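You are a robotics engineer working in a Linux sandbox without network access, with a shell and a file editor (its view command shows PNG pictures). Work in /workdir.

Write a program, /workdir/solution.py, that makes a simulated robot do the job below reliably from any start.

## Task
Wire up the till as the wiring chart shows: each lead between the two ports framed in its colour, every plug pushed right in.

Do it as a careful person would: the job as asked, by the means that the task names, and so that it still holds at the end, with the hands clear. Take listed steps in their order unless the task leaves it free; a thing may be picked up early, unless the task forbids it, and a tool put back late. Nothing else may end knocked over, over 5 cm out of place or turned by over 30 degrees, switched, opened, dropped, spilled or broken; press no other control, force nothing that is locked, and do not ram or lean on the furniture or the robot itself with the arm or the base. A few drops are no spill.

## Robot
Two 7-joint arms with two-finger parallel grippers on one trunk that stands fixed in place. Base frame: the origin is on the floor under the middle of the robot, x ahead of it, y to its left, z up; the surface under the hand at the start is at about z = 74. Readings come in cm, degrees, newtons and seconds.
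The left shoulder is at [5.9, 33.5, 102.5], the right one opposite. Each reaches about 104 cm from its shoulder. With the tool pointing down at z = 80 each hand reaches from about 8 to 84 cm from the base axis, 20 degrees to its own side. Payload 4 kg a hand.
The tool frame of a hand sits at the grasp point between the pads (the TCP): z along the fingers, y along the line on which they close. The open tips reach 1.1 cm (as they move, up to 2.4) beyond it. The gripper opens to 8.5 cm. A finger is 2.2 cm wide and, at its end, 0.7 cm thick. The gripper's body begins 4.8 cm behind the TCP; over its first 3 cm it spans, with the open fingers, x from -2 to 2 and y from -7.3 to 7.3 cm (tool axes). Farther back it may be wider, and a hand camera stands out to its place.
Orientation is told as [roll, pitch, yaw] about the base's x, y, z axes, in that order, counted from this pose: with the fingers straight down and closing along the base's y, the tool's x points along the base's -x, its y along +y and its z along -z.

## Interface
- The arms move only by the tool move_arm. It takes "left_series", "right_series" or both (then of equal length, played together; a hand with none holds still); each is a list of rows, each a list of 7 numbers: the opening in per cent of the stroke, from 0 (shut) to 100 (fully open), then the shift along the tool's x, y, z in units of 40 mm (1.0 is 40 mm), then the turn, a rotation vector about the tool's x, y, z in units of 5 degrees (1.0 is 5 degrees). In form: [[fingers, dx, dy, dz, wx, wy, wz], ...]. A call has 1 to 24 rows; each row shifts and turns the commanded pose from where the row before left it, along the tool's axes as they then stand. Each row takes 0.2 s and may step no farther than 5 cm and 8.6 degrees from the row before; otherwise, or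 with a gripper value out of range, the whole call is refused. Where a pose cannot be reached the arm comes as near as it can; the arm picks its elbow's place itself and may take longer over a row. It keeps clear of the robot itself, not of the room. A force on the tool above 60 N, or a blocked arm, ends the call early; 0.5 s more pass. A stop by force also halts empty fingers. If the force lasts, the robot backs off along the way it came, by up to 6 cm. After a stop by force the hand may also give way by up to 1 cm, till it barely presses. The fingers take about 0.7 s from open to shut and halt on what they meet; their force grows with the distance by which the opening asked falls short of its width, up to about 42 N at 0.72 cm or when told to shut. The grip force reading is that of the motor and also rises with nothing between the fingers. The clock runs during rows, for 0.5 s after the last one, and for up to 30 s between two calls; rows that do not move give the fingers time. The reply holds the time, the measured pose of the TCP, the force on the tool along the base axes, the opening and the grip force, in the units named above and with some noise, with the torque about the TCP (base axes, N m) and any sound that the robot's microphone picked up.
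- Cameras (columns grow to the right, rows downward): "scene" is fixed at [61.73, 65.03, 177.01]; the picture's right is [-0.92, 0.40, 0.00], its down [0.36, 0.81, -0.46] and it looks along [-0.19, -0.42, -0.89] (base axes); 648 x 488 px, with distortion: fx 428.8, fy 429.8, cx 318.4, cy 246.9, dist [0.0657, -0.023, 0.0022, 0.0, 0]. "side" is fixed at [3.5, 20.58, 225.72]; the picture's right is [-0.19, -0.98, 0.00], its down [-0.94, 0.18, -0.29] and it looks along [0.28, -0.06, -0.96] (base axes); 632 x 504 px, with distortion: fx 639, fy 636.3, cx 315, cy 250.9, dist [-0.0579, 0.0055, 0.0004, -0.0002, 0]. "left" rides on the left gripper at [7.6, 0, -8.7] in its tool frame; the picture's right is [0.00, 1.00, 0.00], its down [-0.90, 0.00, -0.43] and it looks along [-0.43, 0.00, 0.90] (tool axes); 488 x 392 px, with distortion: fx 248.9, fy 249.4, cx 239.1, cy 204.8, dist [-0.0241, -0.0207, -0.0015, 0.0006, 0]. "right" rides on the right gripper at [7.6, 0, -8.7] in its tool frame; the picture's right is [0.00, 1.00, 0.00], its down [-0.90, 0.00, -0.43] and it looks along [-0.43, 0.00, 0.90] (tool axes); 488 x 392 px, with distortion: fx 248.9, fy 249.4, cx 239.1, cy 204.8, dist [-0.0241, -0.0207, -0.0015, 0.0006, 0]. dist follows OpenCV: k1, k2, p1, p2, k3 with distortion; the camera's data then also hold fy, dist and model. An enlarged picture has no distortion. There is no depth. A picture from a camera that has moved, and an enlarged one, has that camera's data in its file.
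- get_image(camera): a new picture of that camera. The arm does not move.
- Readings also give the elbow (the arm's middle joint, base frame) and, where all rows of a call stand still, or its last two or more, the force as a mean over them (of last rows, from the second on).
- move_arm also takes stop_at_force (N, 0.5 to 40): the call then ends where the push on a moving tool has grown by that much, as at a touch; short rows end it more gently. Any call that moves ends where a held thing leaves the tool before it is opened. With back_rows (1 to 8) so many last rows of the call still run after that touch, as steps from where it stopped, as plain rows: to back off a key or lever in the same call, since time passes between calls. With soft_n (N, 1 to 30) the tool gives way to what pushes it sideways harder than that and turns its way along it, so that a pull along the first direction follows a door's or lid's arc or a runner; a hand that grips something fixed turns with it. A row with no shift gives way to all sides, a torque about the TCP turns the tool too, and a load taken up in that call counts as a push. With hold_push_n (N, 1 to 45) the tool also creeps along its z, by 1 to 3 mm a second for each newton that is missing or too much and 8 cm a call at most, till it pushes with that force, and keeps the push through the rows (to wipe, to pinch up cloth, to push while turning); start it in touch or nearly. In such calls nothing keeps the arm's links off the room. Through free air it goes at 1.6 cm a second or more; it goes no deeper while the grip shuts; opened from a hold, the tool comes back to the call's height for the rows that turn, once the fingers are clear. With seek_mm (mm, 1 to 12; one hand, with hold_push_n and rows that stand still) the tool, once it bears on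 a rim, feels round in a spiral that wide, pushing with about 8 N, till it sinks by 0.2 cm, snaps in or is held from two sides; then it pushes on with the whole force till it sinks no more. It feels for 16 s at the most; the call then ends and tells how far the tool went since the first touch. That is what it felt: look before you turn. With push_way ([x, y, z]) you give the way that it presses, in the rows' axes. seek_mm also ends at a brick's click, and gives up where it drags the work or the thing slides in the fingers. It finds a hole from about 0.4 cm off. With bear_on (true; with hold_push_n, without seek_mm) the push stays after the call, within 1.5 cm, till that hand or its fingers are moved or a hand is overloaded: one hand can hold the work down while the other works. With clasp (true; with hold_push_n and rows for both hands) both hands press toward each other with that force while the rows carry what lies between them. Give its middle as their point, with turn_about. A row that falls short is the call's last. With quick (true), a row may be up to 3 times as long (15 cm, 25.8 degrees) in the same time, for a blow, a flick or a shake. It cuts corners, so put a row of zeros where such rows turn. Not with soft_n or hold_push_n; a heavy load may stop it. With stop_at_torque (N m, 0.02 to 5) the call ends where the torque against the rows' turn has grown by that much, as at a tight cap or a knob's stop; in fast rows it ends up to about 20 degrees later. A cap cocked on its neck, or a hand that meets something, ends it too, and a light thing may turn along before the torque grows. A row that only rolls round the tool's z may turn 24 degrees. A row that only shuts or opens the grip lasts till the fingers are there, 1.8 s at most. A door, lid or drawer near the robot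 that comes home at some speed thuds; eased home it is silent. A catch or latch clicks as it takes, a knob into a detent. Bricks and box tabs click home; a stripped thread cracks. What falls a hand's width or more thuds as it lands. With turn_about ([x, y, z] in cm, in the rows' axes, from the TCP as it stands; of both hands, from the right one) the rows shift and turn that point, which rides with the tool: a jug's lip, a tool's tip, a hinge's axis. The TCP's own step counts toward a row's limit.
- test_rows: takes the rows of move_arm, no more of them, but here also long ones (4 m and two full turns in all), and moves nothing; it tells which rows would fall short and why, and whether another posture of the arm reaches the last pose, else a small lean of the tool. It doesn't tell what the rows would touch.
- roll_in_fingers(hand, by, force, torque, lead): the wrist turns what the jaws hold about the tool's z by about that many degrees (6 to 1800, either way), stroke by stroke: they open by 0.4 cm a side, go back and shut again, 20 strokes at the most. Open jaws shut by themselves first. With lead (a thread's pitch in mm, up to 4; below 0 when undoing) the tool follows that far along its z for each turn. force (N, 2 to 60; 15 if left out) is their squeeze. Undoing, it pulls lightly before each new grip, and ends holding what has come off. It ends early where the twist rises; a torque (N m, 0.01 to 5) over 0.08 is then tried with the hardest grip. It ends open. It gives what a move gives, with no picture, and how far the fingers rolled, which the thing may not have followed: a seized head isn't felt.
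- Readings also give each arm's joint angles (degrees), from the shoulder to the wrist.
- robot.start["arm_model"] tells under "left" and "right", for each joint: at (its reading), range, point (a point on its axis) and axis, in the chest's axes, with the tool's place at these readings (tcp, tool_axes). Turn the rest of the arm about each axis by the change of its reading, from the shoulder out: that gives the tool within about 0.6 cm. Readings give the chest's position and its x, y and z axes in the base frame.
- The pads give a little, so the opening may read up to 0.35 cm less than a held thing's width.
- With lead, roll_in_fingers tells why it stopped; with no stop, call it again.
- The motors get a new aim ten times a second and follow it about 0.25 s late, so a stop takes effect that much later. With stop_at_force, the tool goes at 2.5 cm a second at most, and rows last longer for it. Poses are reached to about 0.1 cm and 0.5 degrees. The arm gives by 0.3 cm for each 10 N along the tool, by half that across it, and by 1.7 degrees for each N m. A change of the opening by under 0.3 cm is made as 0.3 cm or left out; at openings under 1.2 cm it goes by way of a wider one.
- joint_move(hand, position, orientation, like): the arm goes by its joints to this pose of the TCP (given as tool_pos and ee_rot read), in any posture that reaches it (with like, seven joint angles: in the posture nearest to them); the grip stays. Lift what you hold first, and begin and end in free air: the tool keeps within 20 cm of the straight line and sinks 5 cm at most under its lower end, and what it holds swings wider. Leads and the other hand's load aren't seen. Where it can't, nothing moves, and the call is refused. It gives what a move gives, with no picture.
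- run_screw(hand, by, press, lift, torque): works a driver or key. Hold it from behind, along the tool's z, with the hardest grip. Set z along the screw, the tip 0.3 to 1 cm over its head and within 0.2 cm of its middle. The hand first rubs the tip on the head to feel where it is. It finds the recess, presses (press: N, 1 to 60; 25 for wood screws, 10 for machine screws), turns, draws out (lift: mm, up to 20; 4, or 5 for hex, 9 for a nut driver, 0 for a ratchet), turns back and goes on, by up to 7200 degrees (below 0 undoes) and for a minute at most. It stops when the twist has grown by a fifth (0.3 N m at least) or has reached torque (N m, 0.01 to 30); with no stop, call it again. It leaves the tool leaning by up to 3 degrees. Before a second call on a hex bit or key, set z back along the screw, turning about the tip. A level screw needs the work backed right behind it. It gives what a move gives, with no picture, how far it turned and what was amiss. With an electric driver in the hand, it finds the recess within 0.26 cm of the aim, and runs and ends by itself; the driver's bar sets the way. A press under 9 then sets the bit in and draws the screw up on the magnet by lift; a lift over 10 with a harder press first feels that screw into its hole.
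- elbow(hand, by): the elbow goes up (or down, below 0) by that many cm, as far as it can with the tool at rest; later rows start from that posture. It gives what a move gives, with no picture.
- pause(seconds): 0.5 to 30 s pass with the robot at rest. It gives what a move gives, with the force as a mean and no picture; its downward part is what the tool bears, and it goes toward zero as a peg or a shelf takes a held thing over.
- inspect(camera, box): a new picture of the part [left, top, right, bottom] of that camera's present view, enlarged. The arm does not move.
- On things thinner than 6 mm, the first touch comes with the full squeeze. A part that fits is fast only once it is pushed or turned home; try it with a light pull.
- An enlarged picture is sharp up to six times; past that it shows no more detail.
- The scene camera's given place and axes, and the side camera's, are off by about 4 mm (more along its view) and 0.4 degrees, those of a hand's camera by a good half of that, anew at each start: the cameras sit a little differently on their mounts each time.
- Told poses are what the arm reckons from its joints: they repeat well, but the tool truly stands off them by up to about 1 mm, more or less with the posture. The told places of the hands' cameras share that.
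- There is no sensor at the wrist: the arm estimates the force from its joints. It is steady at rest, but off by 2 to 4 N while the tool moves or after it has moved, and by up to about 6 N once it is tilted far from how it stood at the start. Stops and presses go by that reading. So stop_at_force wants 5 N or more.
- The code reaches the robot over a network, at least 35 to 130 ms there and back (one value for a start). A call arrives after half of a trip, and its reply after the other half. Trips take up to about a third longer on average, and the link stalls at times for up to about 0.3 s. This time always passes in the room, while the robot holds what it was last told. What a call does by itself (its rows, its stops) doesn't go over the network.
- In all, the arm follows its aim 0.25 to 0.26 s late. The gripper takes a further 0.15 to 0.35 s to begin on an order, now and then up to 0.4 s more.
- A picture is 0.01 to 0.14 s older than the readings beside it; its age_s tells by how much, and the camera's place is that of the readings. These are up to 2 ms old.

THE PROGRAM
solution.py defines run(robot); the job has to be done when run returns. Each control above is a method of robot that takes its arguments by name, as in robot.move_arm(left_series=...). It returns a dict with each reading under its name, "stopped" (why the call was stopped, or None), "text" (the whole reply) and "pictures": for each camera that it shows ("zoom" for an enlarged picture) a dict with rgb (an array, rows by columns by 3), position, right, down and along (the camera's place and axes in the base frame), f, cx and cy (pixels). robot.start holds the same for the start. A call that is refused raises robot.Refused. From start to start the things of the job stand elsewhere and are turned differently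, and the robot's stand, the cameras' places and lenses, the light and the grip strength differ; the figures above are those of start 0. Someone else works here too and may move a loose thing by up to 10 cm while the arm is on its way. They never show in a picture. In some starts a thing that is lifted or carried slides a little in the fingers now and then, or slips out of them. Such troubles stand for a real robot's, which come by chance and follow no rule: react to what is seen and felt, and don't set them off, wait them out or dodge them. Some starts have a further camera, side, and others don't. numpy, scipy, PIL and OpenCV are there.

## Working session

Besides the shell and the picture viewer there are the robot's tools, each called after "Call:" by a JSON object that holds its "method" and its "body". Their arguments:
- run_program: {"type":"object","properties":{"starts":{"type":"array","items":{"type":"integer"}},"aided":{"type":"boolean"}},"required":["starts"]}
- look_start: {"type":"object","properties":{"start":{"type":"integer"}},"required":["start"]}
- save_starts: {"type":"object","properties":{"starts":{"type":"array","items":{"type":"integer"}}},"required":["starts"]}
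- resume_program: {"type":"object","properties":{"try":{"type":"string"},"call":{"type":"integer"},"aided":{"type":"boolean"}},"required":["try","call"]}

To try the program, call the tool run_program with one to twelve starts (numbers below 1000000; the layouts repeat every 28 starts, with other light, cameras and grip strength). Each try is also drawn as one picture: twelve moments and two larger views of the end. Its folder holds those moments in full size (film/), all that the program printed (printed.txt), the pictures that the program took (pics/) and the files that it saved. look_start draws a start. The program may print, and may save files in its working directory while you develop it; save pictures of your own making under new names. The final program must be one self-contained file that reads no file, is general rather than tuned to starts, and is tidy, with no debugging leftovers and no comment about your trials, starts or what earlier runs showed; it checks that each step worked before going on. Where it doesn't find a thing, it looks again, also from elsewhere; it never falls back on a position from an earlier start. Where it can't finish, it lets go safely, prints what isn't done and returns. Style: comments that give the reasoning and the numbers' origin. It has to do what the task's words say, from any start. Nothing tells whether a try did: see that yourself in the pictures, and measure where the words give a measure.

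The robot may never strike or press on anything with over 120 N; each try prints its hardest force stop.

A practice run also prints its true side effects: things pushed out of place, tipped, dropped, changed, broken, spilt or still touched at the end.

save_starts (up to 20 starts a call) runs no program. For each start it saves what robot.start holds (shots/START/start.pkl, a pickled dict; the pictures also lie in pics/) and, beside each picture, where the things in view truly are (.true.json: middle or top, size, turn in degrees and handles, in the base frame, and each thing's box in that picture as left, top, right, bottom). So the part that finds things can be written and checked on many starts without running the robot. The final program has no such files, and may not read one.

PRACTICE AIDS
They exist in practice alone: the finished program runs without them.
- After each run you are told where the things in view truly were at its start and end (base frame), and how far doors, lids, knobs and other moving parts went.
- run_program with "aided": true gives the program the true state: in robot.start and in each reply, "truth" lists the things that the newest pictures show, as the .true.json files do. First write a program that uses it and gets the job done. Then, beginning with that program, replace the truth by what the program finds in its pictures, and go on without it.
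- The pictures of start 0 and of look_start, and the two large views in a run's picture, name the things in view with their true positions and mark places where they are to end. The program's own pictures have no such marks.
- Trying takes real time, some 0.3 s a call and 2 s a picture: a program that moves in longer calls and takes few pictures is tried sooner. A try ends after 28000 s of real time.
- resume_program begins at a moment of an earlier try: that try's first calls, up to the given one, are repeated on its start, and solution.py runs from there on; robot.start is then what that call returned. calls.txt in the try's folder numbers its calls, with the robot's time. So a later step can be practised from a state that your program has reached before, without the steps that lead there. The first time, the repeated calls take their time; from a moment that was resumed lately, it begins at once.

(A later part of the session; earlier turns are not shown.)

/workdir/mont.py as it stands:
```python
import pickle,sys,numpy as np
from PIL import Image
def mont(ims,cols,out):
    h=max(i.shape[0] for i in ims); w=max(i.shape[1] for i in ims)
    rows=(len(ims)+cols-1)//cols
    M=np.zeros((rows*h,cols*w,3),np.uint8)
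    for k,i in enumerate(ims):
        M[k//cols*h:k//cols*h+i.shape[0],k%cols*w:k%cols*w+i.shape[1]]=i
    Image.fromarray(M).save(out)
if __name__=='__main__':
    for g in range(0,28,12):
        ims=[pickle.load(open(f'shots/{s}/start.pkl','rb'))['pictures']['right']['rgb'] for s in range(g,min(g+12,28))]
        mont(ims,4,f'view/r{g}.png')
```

Call:
{"method": "run_program", "body": {"starts": [1,4,5,10,12,14,17,22]}}

```text
start 1: the program ran to its end; ended at 517 s after 506 calls; force stops 0; side effects: none; picture: runs/012_start1/film.png
truly, at the start (base frame, cm): yellow lead middle [33.1, 2.3, 74.4]; yellow plug middle [47.0, 3.2, 74.5], turned -69.0 degrees; yellow plug middle [42.3, 11.8, 74.5], turned -67.0 degrees; blue lead middle [31.2, 29.1, 74.3]; blue plug middle [41.8, 20.4, 74.7], turned -108.0 degrees; blue plug middle [44.9, 29.9, 74.7], turned -108.0 degrees; green lead middle [26.4, -8.7, 74.4]; green plug middle [39.6, -10.6, 74.5], turned -116.0 degrees; green plug middle [34.9, -19.5, 74.5], turned -118.0 degrees; red lead middle [35.7, -13.3, 74.4]; red plug middle [46.9, -7.6, 74.6], turned -74.0 degrees; red plug middle [49.8, -17.2, 74.6], turned -73.0 degrees; white lead middle [37.5, -38.1, 74.3]; white plug middle [50.7, -34.9, 74.6], turned -98.0 degrees; white plug middle [49.3, -44.8, 74.6], turned -98.0 degrees; receipt printer middle [60.4, 12.1, 79.9], turned -88.0 degrees
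truly, at the end (base frame, cm): yellow lead middle [42.8, 14.4, 75.2]; yellow plug middle [53.1, 0.8, 74.7], turned -109.0 degrees; yellow plug middle [54.9, 26.5, 78.0], turned -89.0 degrees; blue lead middle [47.0, -1.9, 76.8]; blue plug middle [55.1, -5.3, 78.0], turned -88.0 degrees; blue plug middle [55.1, 12.1, 78.0], turned -88.0 degrees; green lead middle [43.1, -19.1, 75.5]; green plug middle [53.5, -13.3, 75.1], turned -116.0 degrees; green plug middle [54.9, -30.4, 78.0], turned -91.0 degrees; red lead middle [43.8, -27.1, 76.0]; red plug middle [55.2, -16.3, 78.0], turned -90.0 degrees; red plug middle [55.2, -40.2, 78.0], turned -91.0 degrees; white lead middle [44.4, -36.0, 75.8]; white plug middle [54.9, -21.8, 78.0], turned -89.0 degrees; white plug middle [55.0, -50.0, 78.0], turned -91.0 degrees; receipt printer middle [63.1, 12.1, 79.9], turned -90.0 degrees
seated 8 tries 16

start 4: the program ran to its end; ended at 420 s after 430 calls; force stops 0; side effects: none; picture: runs/012_start4/film.png
truly, at the start (base frame, cm): yellow lead middle [35.1, 8.5, 74.3]; yellow plug middle [45.7, 0.0, 74.6], turned -106.0 degrees; yellow plug middle [48.8, 9.7, 74.5], turned -106.0 degrees; blue lead middle [33.9, 36.5, 74.3]; blue plug middle [44.9, 28.2, 74.7], turned -106.0 degrees; blue plug middle [47.6, 37.8, 74.7], turned -106.0 degrees; green lead middle [36.8, -22.5, 74.3]; green plug middle [46.3, -13.0, 74.5], turned -67.0 degrees; green plug middle [50.3, -21.9, 74.6], turned -66.0 degrees; red lead middle [39.3, -2.4, 74.3]; red plug middle [51.1, 4.7, 74.6], turned -83.0 degrees; red plug middle [52.9, -5.1, 74.6], turned -80.0 degrees; white lead middle [36.8, -26.7, 74.4]; white plug middle [51.5, -28.7, 74.6], turned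 -113.0 degrees; white plug middle [44.5, -36.4, 74.6], turned -113.0 degrees; receipt printer middle [65.2, 23.7, 79.9], turned -92.0 degrees
truly, at the end (base frame, cm): yellow lead middle [49.4, 22.6, 76.3]; yellow plug middle [59.9, 11.0, 78.0], turned -90.0 degrees; yellow plug middle [59.9, 37.8, 78.0], turned -86.0 degrees; blue lead middle [48.6, 17.4, 76.0]; blue plug middle [60.1, 5.5, 78.0], turned -90.0 degrees; blue plug middle [60.1, 23.5, 78.0], turned -92.0 degrees; green lead middle [49.5, -11.3, 76.1]; green plug middle [59.9, -0.1, 78.0], turned -88.0 degrees; green plug middle [59.9, -20.4, 78.0], turned -91.0 degrees; red lead middle [48.7, -17.9, 76.1]; red plug middle [60.1, -5.5, 78.0], turned -90.0 degrees; red plug middle [60.2, -30.3, 78.0], turned -90.0 degrees; white lead middle [49.5, -24.6, 76.2]; white plug middle [59.8, -11.1, 78.0], turned -88.0 degrees; white plug middle [59.7, -40.2, 78.0], turned -96.0 degrees; receipt printer middle [68.1, 23.5, 79.9], turned -90.0 degrees
seated 10 tries 10

start 5: the program ran to its end; ended at 482 s after 506 calls; force stops 0; side effects: none; picture: runs/012_start5/film.png
truly, at the start (base frame, cm): yellow lead middle [42.2, 16.5, 74.3]; yellow plug middle [55.7, 15.0, 74.5], turned -75.0 degrees; yellow plug middle [53.1, 24.6, 74.5], turned -75.0 degrees; blue lead middle [37.7, 34.6, 74.3]; blue plug middle [51.3, 36.7, 74.7], turned -60.0 degrees; blue plug middle [46.3, 45.4, 74.7], turned -60.0 degrees; green lead middle [33.3, -10.7, 74.3]; green plug middle [45.2, -4.8, 74.6], turned -89.0 degrees; green plug middle [46.5, -15.3, 74.6], turned -88.0 degrees; red lead middle [41.4, -10.2, 74.4]; red plug middle [49.1, 1.3, 74.6], turned -56.0 degrees; red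 plug middle [54.7, -7.0, 74.6], turned -53.0 degrees; white lead middle [40.5, -13.6, 74.4]; white plug middle [54.3, -14.5, 74.7], turned -112.0 degrees; white plug middle [49.6, -23.2, 74.6], turned -115.0 degrees; card terminal middle [68.0, -15.5, 77.6], turned -90.0 degrees
truly, at the end (base frame, cm): yellow lead middle [48.5, 28.1, 75.9]; yellow plug middle [59.3, 15.1, 78.0], turned -92.0 degrees; yellow plug middle [59.9, 40.6, 78.0], turned -88.0 degrees; blue lead middle [44.9, 22.1, 75.1]; blue plug middle [59.4, 9.6, 78.0], turned -92.0 degrees; blue plug middle [46.4, 43.0, 74.7], turned -16.0 degrees; green lead middle [47.9, -6.3, 75.5]; green plug middle [59.0, 3.9, 77.9], turned -87.0 degrees; green plug middle [59.9, -15.5, 78.0], turned -91.0 degrees; red lead middle [48.6, -13.0, 76.2]; red plug middle [59.2, -1.4, 78.0], turned -91.0 degrees; red plug middle [59.9, -26.3, 78.0], turned -87.0 degrees; white lead middle [51.2, -18.9, 76.3]; white plug middle [58.5, -7.1, 78.1], turned -87.0 degrees; white plug middle [60.0, -34.5, 78.0], turned -117.0 degrees; receipt printer middle [68.0, 28.5, 79.9], turned -90.0 degrees
seated 8 tries 16

start 10: the program ran to its end; ended at 432 s after 473 calls; force stops 0; side effects: none; picture: runs/012_start10/film.png
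truly, at the start (base frame, cm): yellow lead middle [46.2, -0.2, 74.5]; yellow plug middle [60.1, -0.3, 74.5], turned -70.0 degrees; yellow plug middle [55.6, 9.4, 74.6], turned -67.0 degrees; blue lead middle [36.3, 22.7, 74.2]; blue plug middle [48.5, 16.4, 74.7], turned -96.0 degrees; blue plug middle [49.5, 26.3, 74.7], turned -96.0 degrees; green lead middle [44.8, -34.3, 74.3]; green plug middle [54.1, -24.4, 74.5], turned -65.0 degrees; green plug middle [58.3, -33.5, 74.5], turned -65.0 degrees; red lead middle [45.5, 1.5, 74.3]; red plug middle [59.1, 4.1, 74.6], turned -96.0 degrees; red plug middle [57.2, -5.5, 74.6], turned -101.0 degrees; white lead middle [42.1, -43.1, 74.4]; white plug middle [54.6, -37.8, 74.7], turned -90.0 degrees; white plug middle [54.9, -47.9, 74.6], turned -89.0 degrees; receipt printer middle [71.3, 14.0, 79.9], turned -92.0 degrees
truly, at the end (base frame, cm): yellow lead middle [53.3, 16.2, 76.0]; yellow plug middle [64.6, 4.5, 77.9], turned -96.0 degrees; yellow plug middle [64.9, 27.5, 78.0], turned -90.0 degrees; blue lead middle [52.3, 7.5, 75.8]; blue plug middle [64.3, -0.9, 78.0], turned -96.0 degrees; blue plug middle [65.0, 14.2, 78.0], turned -92.0 degrees; green lead middle [51.7, -22.7, 75.0]; green plug middle [61.9, -10.2, 74.5], turned -57.0 degrees; green plug middle [64.9, -30.1, 78.0], turned -88.0 degrees; red lead middle [58.9, -25.9, 77.7]; red plug middle [63.1, -11.9, 77.9], turned -96.0 degrees; red plug middle [65.0, -39.6, 78.0], turned -93.0 degrees; white lead middle [57.4, -24.4, 79.1]; white plug middle [62.4, -17.4, 77.9], turned -95.0 degrees; white plug middle [64.5, -44.1, 78.0], turned -149.0 degrees; receipt printer middle [73.1, 14.1, 79.9], turned -90.0 degrees
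seated 9 tries 14

start 12: the program ran to its end; ended at 565 s after 577 calls; force stops 0; side effects: none; picture: runs/012_start12/film.png
truly, at the start (base frame, cm): yellow lead middle [43.8, 21.3, 74.3]; yellow plug middle [55.6, 13.9, 74.5], turned -98.0 degrees; yellow plug middle [56.7, 23.8, 74.5], turned -98.0 degrees; blue lead middle [45.1, 23.4, 74.4]; blue plug middle [58.6, 17.9, 74.7], turned -88.0 degrees; blue plug middle [57.1, 28.0, 74.7], turned -98.0 degrees; green lead middle [36.8, -8.8, 74.5]; green plug middle [48.4, -1.6, 74.5], turned -80.0 degrees; green plug middle [50.1, -11.3, 74.6], turned -81.0 degrees; red lead middle [42.9, -1.9, 74.3]; red plug middle [55.5, 3.9, 74.6], turned -87.0 degrees; red plug middle [56.1, -6.1, 74.6], turned -87.0 degrees; white lead middle [36.7, -15.8, 74.2]; white plug middle [50.1, -17.9, 74.6], turned -120.0 degrees; white plug middle [45.0, -26.6, 74.6], turned -119.0 degrees; receipt printer middle [73.0, 23.5, 79.9], turned -90.0 degrees
truly, at the end (base frame, cm): yellow lead middle [53.5, 23.4, 76.1]; yellow plug middle [64.9, 11.3, 78.0], turned -92.0 degrees; yellow plug middle [64.9, 35.2, 78.0], turned -89.0 degrees; blue lead middle [51.3, 16.5, 75.0]; blue plug middle [61.6, 5.2, 74.7], turned -112.0 degrees; blue plug middle [65.1, 23.5, 78.0], turned -90.0 degrees; green lead middle [51.4, -11.2, 75.3]; green plug middle [64.9, 0.3, 78.1], turned -90.0 degrees; green plug middle [54.5, -22.0, 74.8], turned 47.0 degrees; red lead middle [53.8, -17.7, 76.0]; red plug middle [65.2, -5.3, 78.0], turned -90.0 degrees; red plug middle [65.2, -30.4, 78.0], turned -90.0 degrees; white lead middle [54.7, -25.2, 75.6]; white plug middle [65.0, -10.8, 78.0], turned -90.0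 degrees; white plug middle [64.8, -40.0, 78.0], turned -92.0 degrees; receipt printer middle [73.1, 23.5, 79.9], turned -90.0 degrees
seated 8 tries 16

start 14: the program ran to its end; ended at 443 s after 459 calls; force stops 0; side effects: none; picture: runs/012_start14/film.png
truly, at the start (base frame, cm): yellow lead middle [46.6, 7.1, 74.3]; yellow plug middle [59.8, 3.8, 74.5], turned -82.0 degrees; yellow plug middle [58.4, 13.7, 74.5], turned -82.0 degrees; blue lead middle [50.9, 27.6, 74.3]; blue plug middle [64.6, 27.4, 74.7], turned -69.0 degrees; blue plug middle [61.1, 36.8, 74.7], turned -69.0 degrees; green lead middle [46.2, -10.1, 74.3]; green plug middle [59.2, -6.3, 74.5], turned -88.0 degrees; green plug middle [58.3, -16.1, 74.5], turned -95.0 degrees; red lead middle [49.7, -9.0, 74.4]; red plug middle [60.5, -1.7, 74.6], turned -82.0 degrees; red plug middle [64.1, -11.4, 74.6], turned -81.0 degrees; white lead middle [50.2, -46.0, 74.3]; white plug middle [59.6, -36.2, 74.6], turned -65.0 degrees; white plug middle [63.8, -45.2, 74.6], turned -65.0 degrees
truly, at the end (base frame, cm): yellow lead middle [58.5, 16.1, 76.6]; yellow plug middle [69.9, 6.0, 78.0], turned -87.0 degrees; yellow plug middle [69.5, 30.1, 78.0], turned -81.0 degrees; blue lead middle [58.7, 9.8, 76.6]; blue plug middle [63.0, -2.1, 74.7], turned 20.0 degrees; blue plug middle [70.1, 18.4, 78.0], turned -90.0 degrees; green lead middle [54.7, -20.5, 75.0]; green plug middle [60.7, -5.9, 74.5], turned -45.0 degrees; green plug middle [69.9, -25.5, 78.0], turned -90.0 degrees; red lead middle [56.3, -23.5, 75.3]; red plug middle [60.1, -3.3, 74.7], turned -24.0 degrees; red plug middle [70.2, -35.6, 78.0], turned -91.0 degrees; white lead middle [59.7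, -30.8, 76.2]; white plug middle [69.9, -16.0, 78.0], turned -88.0 degrees; white plug middle [69.9, -45.6, 78.0], turned -88.0 degrees; receipt printer middle [78.1, 18.5, 79.9], turned -90.0 degrees
seated 7 tries 16

start 17: the program ran to its end; ended at 516 s after 533 calls; force stops 2, the hardest at 60 N; side effects: none; picture: runs/012_start17/film.png
truly, at the start (base frame, cm): yellow lead middle [31.7, 1.8, 74.2]; yellow plug middle [45.3, 1.7, 74.5], turned -69.0 degrees; yellow plug middle [41.7, 11.1, 74.5], turned -69.0 degrees; blue lead middle [29.6, 24.3, 74.1]; blue plug middle [41.3, 17.1, 74.7], turned -100.0 degrees; blue plug middle [43.1, 26.9, 74.7], turned -100.0 degrees; green lead middle [38.8, -26.4, 74.4]; green plug middle [46.6, -15.3, 74.5], turned -57.0 degrees; green plug middle [52.1, -23.7, 74.5], turned -57.0 degrees; red lead middle [43.0, 7.2, 74.6]; red plug middle [56.4, 4.7, 74.6], turned -122.0 degrees; red plug middle [51.2, -3.8, 74.6], turned -122.0 degrees; white lead middle [32.2, -34.3, 74.3]; white plug middle [42.1, -24.9, 74.6], turned -68.0 degrees; white plug middle [45.8, -34.2, 74.6], turned -68.0 degrees; card terminal middle [68.0, -20.5, 77.6], turned -90.0 degrees
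truly, at the end (base frame, cm): yellow lead middle [46.2, 24.6, 75.6]; yellow plug middle [54.5, 10.3, 75.3], turned -101.0 degrees; yellow plug middle [59.2, 37.5, 77.8], turned -86.0 degrees; blue lead middle [46.5, 22.7, 75.8]; blue plug middle [57.8, 12.7, 78.0], turned -115.0 degrees; blue plug middle [59.5, 27.6, 78.0], turned -96.0 degrees; green lead middle [48.0, 0.3, 76.7]; green plug middle [54.3, 5.6, 74.8], turned -164.0 degrees; green plug middle [59.5, -14.8, 78.0], turned -111.0 degrees; red lead middle [51.8, -1.6, 78.0]; red plug middle [53.6, 2.5, 78.0], turned -113.0 degrees; red plug middle [58.2, -21.5, 78.0], turned -139.0 degrees; white lead middle [49.6, -20.9, 76.4]; white plug middle [51.3, -2.7, 78.0], turned -109.0 degrees; white plug middle [59.9, -39.5, 78.0], turned -94.0 degrees; price display middle [63.5, -27.4, 84.4], turned -138.0 degrees
seated 8 tries 16

start 22: the program ran to its end; ended at 442 s after 454 calls; force stops 0; side effects: none; picture: runs/012_start22/film.png
truly, at the start (base frame, cm): yellow lead middle [43.6, 7.1, 74.3]; yellow plug middle [56.2, 1.9, 74.5], turned -91.0 degrees; yellow plug middle [56.3, 11.9, 74.5], turned -91.0 degrees; blue lead middle [40.9, 13.5, 74.4]; blue plug middle [53.7, 8.5, 74.7], turned -91.0 degrees; blue plug middle [53.7, 18.4, 74.7], turned -90.0 degrees; green lead middle [38.7, -9.3, 74.4]; green plug middle [52.3, -9.7, 74.6], turned -110.0 degrees; green plug middle [48.5, -18.5, 74.6], turned -111.0 degrees; red lead middle [48.2, -11.5, 74.3]; red plug middle [60.3, -4.9, 74.6], turned -83.0 degrees; red plug middle [61.7, -14.8, 74.6], turned -82.0 degrees; white lead middle [43.6, -43.2, 74.3]; white plug middle [56.0, -37.6, 74.6], turned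 -88.0 degrees; white plug middle [56.4, -47.6, 74.6], turned -88.0 degrees; receipt printer middle [70.5, 13.5, 79.9], turned -87.0 degrees
truly, at the end (base frame, cm): yellow lead middle [53.7, 13.5, 76.1]; yellow plug middle [64.9, 1.3, 78.0], turned -91.0 degrees; yellow plug middle [64.9, 26.3, 78.0], turned -85.0 degrees; blue lead middle [52.9, 5.2, 75.9]; blue plug middle [65.1, -4.3, 78.0], turned -90.0 degrees; blue plug middle [65.1, 13.5, 78.0], turned -88.0 degrees; green lead middle [54.8, -20.4, 76.7]; green plug middle [65.0, -20.5, 75.6], turned 172.0 degrees; green plug middle [64.9, -29.9, 78.0], turned -93.0 degrees; red lead middle [53.8, -27.7, 75.9]; red plug middle [65.1, -15.2, 78.0], turned -91.0 degrees; red plug middle [65.2, -40.3, 78.0], turned -90.0 degrees; white lead middle [54.7, -35.3, 75.8]; white plug middle [64.9, -20.8, 78.0], turned -89.0 degrees; white plug middle [65.0, -50.0, 78.0], turned -91.0 degrees; receipt printer middle [73.1, 13.6, 79.9], turned -90.0 degrees
seated 10 tries 13
```

```bash
cd /workdir; cat src/a_vision.py
```

```text
"""Wire up the till: five leads, ten plugs, each into a port framed in its colour.

Lengths are in cm, angles in degrees and forces in N; places are in the base frame.
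"""
from dataclasses import dataclass, field

import cv2
import numpy as np
from scipy import ndimage
from scipy.spatial.transform import Rotation

# ---------------------------------------------------------------- the things


@dataclass(frozen=True)
class Kind:
    """A lead's plug and the socket that takes it."""
    width: float    # of the plug's body, as it lies
    height: float
    tip: float      # length of the metal part
    socket: tuple   # half width and half height of the grey line round the socket
    round: bool


# Sizes of the parts, measured in enlarged pictures.
KINDS = {
    'white': Kind(1.3, 1.3, 1.0, (0.355, 0.355), True),
    'red': Kind(1.2, 1.2, 1.4, (0.255, 0.255), True),
    'green': Kind(1.8, 1.1, 0.9, (0.69, 0.315), False),
    'blue': Kind(1.7, 1.4, 1.3, (0.68, 0.49), False),
    'yellow': Kind(1.8, 1.1, 0.9, (0.69, 0.315), False),
}
BODY = 3.2          # length of every plug's body
ROUNDING = 0.2      # radius of its edges
SLEEVE = 1.0        # length of the cone between body and cord
FRAME = (1.4, 1.1)  # half width and half height of a port's frame, to the middle of the line
PORT_HEIGHT = 4.0   # of every socket's middle over the table
UP = np.array([0.0, 0.0, 1.0])


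def turned(roll, pitch, yaw):
    return Rotation.from_euler('xyz', [roll, pitch, yaw], degrees=True).as_matrix()


def heading(yaw):
    return np.array([np.cos(np.radians(yaw)), np.sin(np.radians(yaw)), 0.0])


def wrapped(angle):
    return (angle + 180.0) % 360.0 - 180.0


def placed(pose, points):
    """Points of a thing in the base frame; a pose is [x, y, z, roll, pitch, yaw]."""
    return np.asarray(points) @ turned(*pose[3:]).T + pose[:3]


# ---------------------------------------------------------------- pictures


class View:
    """A picture with its camera. `shift` corrects the camera's told place."""

    def __init__(self, picture, shift=0.0):
        self.rgb = np.asarray(picture['rgb'], np.float32)
        self.origin = np.asarray(picture['position'], float) + shift
        self.axes = np.array([picture['right'], picture['down'], picture['along']], float)
        self.focal = np.array([picture['f'], picture.get('fy', picture['f'])], float)
        self.centre = np.array([picture['cx'], picture['cy']], float)
        self.dist = picture.get('dist')

    def project(self, points):
        """Pixels of points; those behind the camera or far aside get -1000."""
        local = (np.asarray(points) - self.origin) @ self.axes.T
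        depth = np.maximum(local[..., 2], 1e-3)
        x, y = local[..., 0] / depth, local[..., 1] / depth
        r2 = x * x + y * y
        if self.dist is not None:
            k1, k2, p1, p2 = self.dist[:4]
            gain = 1 + k1 * r2 + k2 * r2 * r2
            x, y = (x * gain + 2 * p1 * x * y + p2 * (r2 + 2 * x * x),
                    y * gain + 2 * p2 * x * y + p1 * (r2 + 2 * y * y))
        pixels = np.stack([x, y], -1) * self.focal + self.centre
        # The lens model folds back on itself well outside the picture's corners.
        return np.where((r2 < 2.5)[..., None], pixels, -1000.0)

    def scale(self, points):
        """Pixels to the cm at these points."""
        return self.focal[0] / ((np.asarray(points) - self.origin) @ self.axes[2])

    def shows(self, pixels, margin=1):
        rows, columns = self.rgb.shape[:2]
        u, v = pixels[..., 0], pixels[..., 1]
        return (u >= margin) & (u < columns - 1 - margin) & (v >= margin) & (v < rows - 1 - margin)


def read(image, pixels):
    """The image's values at fractional pixels, 0 outside it."""
    return ndimage.map_coordinates(image, [pixels[..., 1], pixels[..., 0]], order=1)


def fit(view, pose, slack, outline, locate, reaches):
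    """Move a thing's pose till its outline lies on what the picture shows.

    outline(pose) gives points of the thing, the way across the line at each (in the picture)
    and how far out from the point the line lies. locate(pixels, ways, scales, reach) tells by
    how many pixels the line is really off, or nan. `slack` tells how far each of the pose's six
    numbers is likely to be off; 0 holds it. Returns the pose and, for each point, whether it
    was found within 0.04 cm of its place.
    """
    prior, slack = np.array(pose, float), np.asarray(slack, float)
    pose, free = prior.copy(), np.flatnonzero(slack)
    for reach in reaches:
        points, ways, radii = outline(pose)
        scales = view.scale(placed(pose, points))
        pixels = view.project(placed(pose, points)) + ways * (radii * scales)[:, None]
        offsets = locate(pixels, ways, scales, reach)
        found = np.isfinite(offsets) & view.shows(pixels, 2)
        seen = (pixels * ways).sum(1) + np.where(found, offsets, 0.0)

        def misses(trial):
            there = placed(trial, points)
            return (seen - (view.project(there) * ways).sum(1)) / scales - radii * view.scale(there) / scales

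        for step in range(8):
            miss = misses(pose)
            slope = np.stack([(miss - misses(pose + 1e-3 * np.eye(6)[i])) / 1e-3 for i in free], 1)
            # Cauchy weights, narrowed step by step, so that stray edges lose their say.
            width = max(0.02, reach * 0.6 ** step)
            weight = found / (1 + (miss / width) ** 2) / 0.04 ** 2
            pull = slack[free] ** -2.0
            pose[free] += np.linalg.solve(slope.T @ (slope * weight[:, None]) + np.diag(pull),
                                          slope.T @ (weight * miss) + pull * (prior - pose)[free])
    return pose, found & (np.abs(misses(pose)) < 0.04)


def across(view, pose, points, tangents):
    """Unit vectors in the picture, square to the lines through these points."""
    run = view.project(placed(pose, points + 0.01 * tangents)) - view.project(placed(pose, points))
    return run[:, ::-1] * [1, -1] / (np.linalg.norm(run, axis=1, keepdims=True) + 1e-9)


def peaks(response, least):
    """A `locate` for fit(): the middle of the strongest response(pixels, ways, scales) in reach."""
    def locate(pixels, ways, scales, reach):
        ticks = np.arange(-reach - 0.15, reach + 0.151, 0.01)
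        steps = ticks * scales[:, None]
        profile = response(pixels[:, None] + steps[..., None] * ways[:, None], ways[:, None], scales[:, None])
        best = np.where(np.abs(ticks) <= reach, profile, -np.inf).argmax(1)[:, None]
        top = np.take_along_axis(profile, best, 1)
        over = profile - top / 2
        dips = np.cumsum(over <= 0, 1)
        hump = np.maximum(over, 0) * (dips == np.take_along_axis(dips, best, 1)) + 1e-12
        return np.where(top[:, 0] > least, (hump * steps).sum(1) / hump.sum(1), np.nan)
    return locate


def falling(image):
    """Response to an edge where the image falls, going outward."""
    smooth = cv2.GaussianBlur(image, (0, 0), 1.0)
    return lambda pixels, ways, scales: read(smooth, pixels - ways) - read(smooth, pixels + ways)


def ridge(image, scale):
    """Response to a light line up to 0.2 cm wide: how far it stands over both its sides."""
    smooth = cv2.GaussianBlur(image, (0, 0), max(0.5, 0.045 * scale))

    def response(pixels, ways, scales):
        aside = ways * np.maximum(0.17 * scales, 2.0)[..., None]
        left, middle, right = (read(smooth, pixels + k * aside) for k in (-1, 0, 1))
        return middle - np.maximum(left, right)
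    return response


# ---------------------------------------------------------------- colours


def table_colour(view, table):
    """The table's colour in this picture: most of what lies short of the devices is table."""
    x, y = np.meshgrid(np.arange(-4.0, 14.0, 0.5), np.arange(-20.0, 20.0, 0.5))
    pixels = view.project(np.stack([x + view.origin[0], y + view.origin[1], 0 * x + table], -1))
    u, v = pixels[view.shows(pixels)].astype(int).T
    colours = view.rgb[v, u]
    return np.median(colours[colours[:, 1] > 0.6 * np.percentile(colours[:, 1], 80)], axis=0)


def tints(rgb, white):
    """Red and blue over green, as logarithms, against a reference colour.

    Taking them against the table's colour cancels the camera's colour cast and exposure.
    The 8 keeps the grain of dark pixels from passing for colour.
    """
    logs = np.log((rgb + 8.0) / (white + 8.0))
    return logs[..., 0] - logs[..., 1], logs[..., 2] - logs[..., 1]


def lead_colours(view, white):
    """For each lead, an image that is about 1 where a pixel has its colour and 0 elsewhere.

    Tints of the leads against the table (red, blue): white -0.08, 0.17; red 0.84, 0.13;
    green -0.91, -0.27; blue -0.48, 0.71; yellow 0.08, -1.0.
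    """
    rgb = cv2.GaussianBlur(view.rgb, (0, 0), 0.8)
    red, blue = tints(rgb, white)
    light = (rgb / white).max(-1)
    scores = {
        'white': np.minimum((blue - 0.3 * red) / 0.19, (light - 0.45) / 0.4),
        'red': red / 0.84,
        'green': (-red - 1.2 * np.maximum(blue, 0)) / 0.9,
        'blue': np.minimum(-red / 0.4, blue / 0.75),
        'yellow': -blue - 0.5 * np.maximum(-red, 0),
    }
    coloured = np.max([scores[c] for c in scores if c != 'white'], axis=0)
    scores['white'] = np.minimum(scores['white'], 2.0 - 4.0 * ndimage.maximum_filter(coloured, 3))
    return {colour: np.clip(score, 0, 1) for colour, score in scores.items()}


# ---------------------------------------------------------------- ports
# A port's pose: its middle on the device's face, with x pointing into the device.


def rectangle(half_width, half_height, count):
    """Points and tangents on the four sides, `count` to a side, corners left out."""
    t = np.linspace(-0.75, 0.75, count)
    zero, one = 0 * t, 0 * t + 1
    points = [np.stack([zero, t * half_width, s * one * half_height], 1) for s in (1, -1)]
    points += [np.stack([zero, s * one * half_width, t * half_height], 1) for s in (1, -1)]
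    return np.concatenate(points), np.repeat([[0.0, 1.0, 0.0], [0.0, 0.0, 1.0]], 2 * count, axis=0)


def socket_line(kind):
    if not kind.round:
        return rectangle(*kind.socket, 8)
    angle = np.linspace(0, 2 * np.pi, 32, endpoint=False)
    cos, sin = np.cos(angle), np.sin(angle)
    return kind.socket[0] * np.stack([0 * cos, cos, sin], 1), np.stack([0 * cos, -sin, cos], 1)


def line_match(view, response, pose, lines, shifts):
    """How well each point of the lines lies on a light line, for each shift of the pose."""
    points, tangents = lines
    there = placed(pose, points)
    ways = across(view, pose, points, tangents)
    return np.maximum(response(view.project(there + shifts[:, None]), ways, view.scale(there)), 0)


def frame_colour(view, pose, white):
    """The colour of a frame, from what its line adds to the face around it."""
    def mean(grow):
        pixels = view.project(placed(pose, rectangle(FRAME[0] + grow, FRAME[1] + grow, 8)[0]))
        return np.median([read(view.rgb[..., c], pixels) for c in range(3)], axis=1)
    added = np.maximum(mean(0.0) - 0.7 * mean(-0.35), 0) / white
    typical = {'white': (1, 1.1, 1.3), 'red': (1, 0.15, 0.1), 'green': (0.2, 1, 0.45),
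               'blue': (0.05, 0.3, 1), 'yellow': (1, 0.85, 0)}
    return max(typical, key=lambda c: added @ typical[c] / np.linalg.norm(typical[c]))


def find_frames(view, table, white, x_range, y_range):
    """Rough poses and scores of the port frames in a region, the clearest first.

    All ports are at one height, so a frame is tried at each place on that level, at several
    turns. Its score is that of its weakest side, which lettering and keys can't fake.
    """
    value = view.rgb.max(-1) / white.max()
    x, y = np.meshgrid(np.arange(*x_range, 0.15), np.arange(*y_range, 0.1), indexing='ij')
    places = np.stack([x, y, 0 * x + table + PORT_HEIGHT], -1)
    pixels = view.project(places)
    # A frame stands on a dark face, and the lightest pixel near its middle is on its line.
    dark = read(cv2.blur(value, (9, 9)), pixels) < 0.55
    best, turn = np.zeros(x.shape), np.zeros(x.shape)
    for strip in np.array_split(np.arange(x.shape[1]), max(1, x.shape[1] // 60)):
        where = np.zeros(x.shape, bool)
        where[:, strip] = (dark & view.shows(pixels, 5))[:, strip]
        if not where.any():
            continue
        middle = places[where].mean(0)
        response = ridge(value, view.scale(middle))
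        for yaw in range(-24, 25, 8):
            match = line_match(view, response, np.r_[middle, 0, 0, yaw], rectangle(*FRAME, 4), places[where] - middle)
            score = np.sqrt(match).reshape(-1, 4, 4).mean(2).min(1)
            turn[where] = np.where(score > best[where], yaw, turn[where])
            best[where] = np.maximum(score, best[where])
    # Frames are 3 cm wide, so two of them are never nearer than that.
    tops = (best == ndimage.maximum_filter(best, (41, 55))) & (best > 0.08)
    order = np.argsort(-best[tops])
    return [(np.r_[place, 0, 0, yaw], score) for place, yaw, score
            in zip(places[tops][order], turn[tops][order], best[tops][order])]


def fit_port(view, pose, kind, slack, part=1.0, search=(0.6, 0.5)):
    """A port's exact pose from an enlarged picture, and the share of its lines that was seen.

    `part` below 1 uses the socket and only the middle of the frame's top and bottom, which is
    what shows between the fingers. Without a kind, the frame alone is used.
    """
    points, tangents = rectangle(*FRAME, 12)
    if part < 1:
        points, tangents = points[:24] * [1, part, 1], tangents[:24]
    if kind:
        points, tangents = (np.concatenate(pair) for pair in zip((points, tangents), socket_line(kind)))
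    value = view.rgb.max(-1)
    value = value / (np.median(read(value, view.project(placed(pose, points)))) + 30)
    response = ridge(value, view.scale(pose[:3]))
    depth, side = np.meshgrid(np.arange(-search[0], search[0], 0.06), np.arange(-search[1], search[1], 0.04))
    shifts = np.stack([depth.ravel(), side.ravel(), 0 * side.ravel()], 1) @ turned(*pose[3:]).T
    match = np.sqrt(line_match(view, response, pose, (points, tangents), shifts)).mean(1)
    start = pose + np.r_[shifts[match.argmax()], 0, 0, 0]

    pose, seen = fit(view, start, slack, lambda p: (points, across(view, p, points, tangents), np.zeros(len(points))),
                     peaks(response, 0.04), (0.25, 0.12, 0.08))
    return pose, seen.mean()


# ---------------------------------------------------------------- fingers

CHECK_OPENING = 50  # per cent, at which the fingers serve as a target for the camera
PAD = 1.1           # half a finger's width
PAD_THICKNESS = 0.7
TIP_FLAT = 0.88     # half the width of its end, between the rounded corners
TIP_AT_CHECK = 2.33 # of the finger tips beyond the TCP at that opening


def camera_error(view, tool, gap):
    """How far a hand's camera sits from its told place, in the tool's axes, or None.

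    The fingers are where the joints say, so whatever shift puts their outline on the picture is
    the camera's. Their inner faces and tips stand dark against the table.
    """
    t = np.linspace(0, 1, 10)[:, None]
    points, tangents = [], []
    for side in (1, -1):
        y = side * gap / 2
        for start, end in (([TIP_FLAT, y + side * 0.55, TIP_AT_CHECK], [TIP_FLAT, y + side * 0.15, TIP_AT_CHECK]),
                           ([0.5, y, TIP_AT_CHECK], [-0.4, y, TIP_AT_CHECK]),
                           ([-PAD, y, TIP_AT_CHECK - 0.8], [-PAD, y, TIP_AT_CHECK - 2.2])):
            points.append(start + t * np.subtract(end, start))
            tangents.append(0 * t + side * np.subtract(start, end))
    points, tangents = np.concatenate(points), np.concatenate(tangents)
    ways = across(view, tool, points, tangents)
    darkness = -np.log(view.rgb[..., 0] + 40)
    edge = falling(darkness)
    # The mount is off by a few mm, which is many pixels here: try a grid first.
    grid = np.mgrid[-0.7:0.71:0.05, -0.7:0.71:0.05, -0.6:0.61:0.15].reshape(3, -1).T @ view.axes
    pixels = view.project(placed(tool, points) + grid[:, None])
    contrast = read(darkness, pixels - 4 * ways) - read(darkness, pixels + 4 * ways)
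    start = tool + np.r_[grid[np.clip(contrast, 0, 0.25).mean(1).argmax()], 0, 0, 0]
    pose, seen = fit(view, start, (1, 1, 1, 0, 0, 0), lambda p: (points, ways, np.zeros(len(points))),
                     peaks(edge, 0.04), (0.15, 0.08))
    if seen.reshape(6, -1).mean(1).min() < 0.3 or seen.mean() < 0.6:
        return None
    return (tool - pose)[:3] @ turned(*tool[3:])


# ---------------------------------------------------------------- plugs
# A plug's pose: the middle of its body's front, with x along the tip.


def flat(along, aside):
    """A grid of points in a plug's middle plane."""
    return np.array([[x, y, 0.0] for x in along for y in aside])


def find_plugs(view, masks, colour, table, places):
    """Rough poses and scores of the plugs lying at any of these places, the clearest first.

    A plug is a block of its colour with none of it on either side, and a cord at one end only.
    """
    kind, mask = KINDS[colour], masks[colour]
    places = np.c_[places, np.full(len(places), table + kind.height / 2)]
    thick = cv2.GaussianBlur(mask, (0, 0), 0.25 * view.focal[0] / (view.origin[2] - table))
    places = places[read(thick, view.project(places)) > 0.5]
    if not len(places):
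        return []
    length = np.linspace(-1.3, 1.3, 6)
    parts = (flat(length, (-0.33 * kind.width, 0, 0.33 * kind.width)),
             flat(length, (-kind.width / 2 - 0.55, kind.width / 2 + 0.55)),
             flat((-2.1, -2.5, -2.9, -3.3), (0,)),
             flat((2.3, 2.8, 3.3), (0,)))
    yaws = np.arange(-180, 180, 6.0)
    scores = []
    for yaw in yaws:
        body, flanks, cord, ahead = (read(mask, view.project(places[:, None] + part @ turned(0, 0, yaw).T)).mean(1)
                                     for part in parts)
        scores.append((body - 0.6 * flanks + 0.25 * (cord - ahead)) * (body > 0.55))
    best, turn = np.max(scores, 0), yaws[np.argmax(scores, 0)]
    found = []
    while best.max() > 0.6:
        i = best.argmax()
        axes = turned(0, 0, turn[i])
        # Metal tips and the rims of blue things are tinted like the white lead, but darker.
        body, flanks = (read(view.rgb[..., 0], view.project(places[i] + part @ axes.T)) for part in parts[:2])
        if colour != 'white' or np.percentile(body, 70) > 0.85 * np.median(flanks):
            found.append((np.r_[places[i] + BODY / 2 * axes[:, 0], 0, 0, turn[i]], best[i]))
        apart = np.abs((places - places[i]) @ axes)
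        best[(apart[:, 0] < 4.0) & (apart[:, 1] < kind.width * 0.9)] = 0
    return found


def plug_corners(kind):
    """Centres of the eight balls whose hull is the plug's body."""
    y, z = kind.width / 2 - ROUNDING, kind.height / 2 - ROUNDING
    return np.array([[x, sy * y, sz * z] for x in (-ROUNDING, ROUNDING - BODY) for sy in (1, -1) for sz in (1, -1)])


def plug_outline(view, pose, kind):
    """Points along the silhouette of a plug's body and sleeve, as fit() wants them."""
    corners = plug_corners(kind)
    pixels = view.project(placed(pose, corners))
    ring = cv2.convexHull(pixels.astype(np.float32), returnPoints=False).ravel()
    points, tangents = [], []
    for a, b in zip(corners[ring], corners[np.roll(ring, -1)]):
        count = max(2, int(np.linalg.norm(b - a) / 0.12))
        points.append(a + np.linspace(0, 1, count)[:, None] * (b - a))
        tangents.append(np.tile(b - a, (count, 1)))
    points, tangents = np.concatenate(points), np.concatenate(tangents)
    # The sleeve covers the middle of the rear edge.
    keep = (points[:, 0] > 0.3 - BODY) | (np.abs(points[:, 1]) > 0.45)
    points, tangents = points[keep], tangents[keep]
    ways = across(view, pose, points, tangents)
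    ways *= np.sign(((view.project(placed(pose, points)) - pixels.mean(0)) * ways).sum(1))[:, None]
    # The sleeve narrows from 0.8 to 0.55 cm, and its end is a step down to the cord.
    back = np.linspace(0.6, 0.9, 4)
    axis = np.tile(flat(-BODY - back * SLEEVE, (0,)), (2, 1))
    sides = across(view, pose, axis, np.repeat([[1.0, 0, 0], [-1.0, 0, 0]], len(back), axis=0))
    return (np.concatenate([points, axis]), np.concatenate([ways, sides]),
            np.concatenate([np.full(len(points), ROUNDING), np.tile(0.4 - 0.125 * back, 2)]))


def fit_plug(view, mask, pose, kind, slack, reaches=(0.4, 0.2, 0.1)):
    """A plug's exact pose from its silhouette, and the share of the silhouette that fits."""
    pose, seen = fit(view, pose, slack, lambda p: plug_outline(view, p, kind), peaks(falling(mask), 0.08), reaches)
    return pose, seen.mean()
```

```bash
cd /workdir; cat src/b_hand.py src/z_dev.py build.sh sh.py
```

```text
# ---------------------------------------------------------------- the hands

FINGERS_DOWN = np.diag([-1.0, 1.0, -1.0])
STROKE = 8.55  # cm at an opening of 100 per cent
# Elbow up, wrist clear of its limits: the posture in which the whole table top is in reach.
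HOME_JOINTS = [-10, 20, -10, 80, 5, 85, 150]


class Trouble(Exception):
    """A step didn't work; the caller looks again and tries anew."""


@dataclass
class Tool:
    """A pose of the TCP."""
    place: np.ndarray
    axes: np.ndarray

    @classmethod
    def at(cls, place, pitch, yaw):
        """Fingers down, leaning forward by -pitch, the hand's front facing along yaw."""
        return cls(np.array(place, float), turned(0, pitch, yaw) @ FINGERS_DOWN)

    def shifted(self, by):
        return Tool(self.place + by, self.axes)

    def pose(self):
        return np.r_[self.place, Rotation.from_matrix(self.axes).as_euler('xyz', degrees=True)]

    def turn_to(self, other):
        """Rotation vector in degrees, in this tool's axes."""
        return Rotation.from_matrix(self.axes.T @ other.axes).as_rotvec(degrees=True)

    def row_to(self, other, opening):
        shift = (other.place - self.place) @ self.axes
        return [float(v) for v in (opening, *(shift / 4.0), *(self.turn_to(other) / 5.0))]


class Hand:
    """One arm with its gripper and camera."""

    def __init__(self, robot, name):
        self.robot, self.name = robot, name
        self.side = 1 if name == 'left' else -1
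        self.opening = 100.0
        self.take(robot.start)
        # Rows add to the commanded pose, which under load isn't the measured one, so it is kept here.
        self.aim = self.tool
        self.lens = robot.start['pictures'][name]
        first = View(self.lens)
        self.mount = (first.origin - self.tool.place) @ self.tool.axes
        self.mount_axes = first.axes @ self.tool.axes
        self.mount_error = np.zeros(3)
        # The statement's figure, till the ports have given the height as this camera sees it.
        self.table = 74.0
        self.white = table_colour(first, self.table)

    def take(self, reply):
        self.tool = Tool(np.array(reply[self.name + '_tool_pos'], float),
                         turned(*reply[self.name + '_ee_rot']) @ FINGERS_DOWN)
        self.force = np.array(reply[self.name + '_force'], float)
        self.gap = reply[self.name + '_finger_gap']
        self.joints = np.array(reply[self.name + '_joint angles'], float)
        self.heard = ' '.join(line for line in reply['text'].splitlines() if line.startswith('heard'))
        self.stopped = reply['stopped']

    def send(self, rows, **options):
        self.take(self.robot.move_arm(**{self.name + '_series': rows}, **options))

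    def move(self, *targets, step=4.0, rest=0, loaded=False, **options):
        """Go through the targets in straight lines, `step` cm to a row, and `rest` rows more.

        Raises Trouble where the arm is stopped or, unless it is `loaded`, falls short.
        """
        rows, here = [], self.aim
        for target in targets:
            start, turn = here, here.turn_to(target)
            count = int(np.ceil(max(np.linalg.norm(target.place - start.place) / step,
                                    np.linalg.norm(turn) / min(8.0, 3.0 * step), 1e-3)))
            for share in np.arange(1, count + 1) / count:
                there = Tool(start.place + share * (target.place - start.place),
                             start.axes @ Rotation.from_rotvec(share * turn, degrees=True).as_matrix())
                rows.append(here.row_to(there, self.opening))
                here = there
        rows += [here.row_to(here, self.opening)] * rest
        for first in range(0, len(rows), 24):
            self.send(rows[first:first + 24], **options)
            if self.stopped:
                self.aim = self.tool
                raise Trouble(f'the {self.name} arm stopped: {self.stopped}')
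        self.aim = here
        if not loaded and (np.linalg.norm(self.tool.place - here.place) > 1.0
                           or np.linalg.norm(self.tool.turn_to(here)) > 3.0):
            self.aim = self.tool
            raise Trouble(f'the {self.name} arm fell short')

    def settle(self, target, within):
        """Make up for the joints' friction, which leaves the tool up to 0.1 cm off its aim."""
        for _ in range(4):
            miss, turn = target.place - self.tool.place, self.tool.turn_to(target)
            if np.linalg.norm(miss) < within and np.linalg.norm(turn) < 0.5:
                break
            axes = self.aim.axes @ Rotation.from_rotvec(0.7 * turn, degrees=True).as_matrix()
            self.move(Tool(self.aim.place + 0.7 * miss, axes), rest=1)

    def open_to(self, gap):
        self.opening = float(np.clip(100 * gap / STROKE, 0, 100))
        self.send([self.aim.row_to(self.aim, self.opening)])

    def reaches(self, *targets):
        """Whether straight moves through the targets, from where the tool is, stay in reach."""
        poses = (self.aim,) + targets
        rows = [a.row_to(b, self.opening) for a, b in zip(poses, poses[1:])]
        try:
            return 'fall short' not in self.robot.test_rows(**{self.name + '_series': rows})['text']
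        except self.robot.Refused:
            return False

    def swing(self, target, like):
        """Go by the joints, into the posture nearest to `like`; False if the robot won't."""
        angles = Rotation.from_matrix(target.axes @ FINGERS_DOWN).as_euler('xyz', degrees=True)
        try:
            self.take(self.robot.joint_move(hand=self.name, position=target.place.tolist(),
                                            orientation=angles.tolist(), like=list(like)))
        except self.robot.Refused:
            return False
        self.aim = self.tool
        return not self.stopped

    def view(self, picture):
        """A View of this hand's picture, which also tells where the tool stood."""
        told = View(picture)
        axes = Rotation.from_matrix(told.axes.T @ self.mount_axes).as_matrix()
        view = View(picture, axes @ self.mount_error)
        view.tool = Tool(told.origin - axes @ self.mount, axes)
        return view

    def look(self):
        return self.view(self.robot.get_image(camera=self.name)['pictures'][self.name])

    def pixel_of(self, point):
        right, down, along = self.mount_axes @ self.tool.axes.T
        origin = self.tool.place + self.tool.axes @ (self.mount + self.mount_error)
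        return View(dict(self.lens, position=origin, right=right, down=down, along=along)).project(point)

    def zoom(self, point, times):
        """An enlarged picture round a point."""
        size = np.array(self.lens['rgb'].shape[1::-1])
        half = size / (2 * times)
        middle = np.clip(self.pixel_of(point), half, size - half)
        box = [int(v) for v in (*(middle - half), *(middle + half))]
        return self.view(self.robot.inspect(camera=self.name, box=box)['pictures']['zoom'])


# ---- development only
_log = open('log.txt', 'w'); _n = [0]; _calls = [0]
np.set_printoptions(precision=2, suppress=True, linewidth=200)
_fit = fit
def fit(view, pose, slack, outline, locate, reaches):
    last = []
    def spy(p):
        last[:] = outline(p); return last
    pose, seen = _fit(view, pose, slack, spy, locate, reaches)
    P = placed(pose, last[0])
    view.dbg = view.project(P) + last[1] * (last[2] * view.scale(P))[:, None], seen
    return pose, seen
def note(*a, view=None):
    tag = ''
    if view is not None:
        _n[0] += 1; tag = ' #%d' % _n[0]
        im = np.clip(view.rgb, 0, 255).astype(np.uint8).copy()
        for p, ok in zip(*getattr(view, 'dbg', ((), ()))):
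            cv2.circle(im, (int(round(p[0])), int(round(p[1]))), 1, (0, 255, 255) if ok else (255, 0, 255), -1)
        cv2.imwrite('n%03d.jpg' % _n[0], im[..., ::-1])
    print('[%d]' % _calls[0], *['%.2f' % x if isinstance(x, (float, np.floating)) else x for x in a], tag, file=_log, flush=True)
_run = run
class _Spy:
    def __init__(s, r): s._r = r
    def __getattr__(s, k):
        v = getattr(s._r, k)
        if k in ('start', 'Refused'): return v
        def f(**kw):
            _calls[0] += 1
            r = v(**kw)
            t = r.get('text', '')
            if 'heard' in t or r.get('stopped'): note('   ~', k, r.get('stopped'), [l for l in t.splitlines() if l.startswith('heard')])
            return r
        return f
def run(robot):
    try:
        _run(_Spy(robot))
    except Exception:
        import traceback; note(traceback.format_exc()); raise
cd /workdir; cat src/a_vision.py src/b_hand.py src/c_job.py src/z_dev.py > solution.py; python -m py_compile solution.py && python -m pyflakes solution.py 2>/dev/null; wc -l solution.py
import sys,cv2,numpy as np
from mont import mont
# usage: sh.py cols run:n,n,n run:n ...
ims=[]
for a in sys.argv[2:]:
    run,ns=a.split(':')
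    for n in ns.split(','):
        f=f'runs/{run}/n{int(n):03d}.jpg' if n.isdigit() else f'runs/{run}/pics/{n}.png'
        im=cv2.imread(f)[...,::-1].copy(); cv2.putText(im,run[4:]+' '+n,(4,16),0,.5,(255,0,255),2); ims.append(im)
mont(ims,int(sys.argv[1]),'view/a.png')
```

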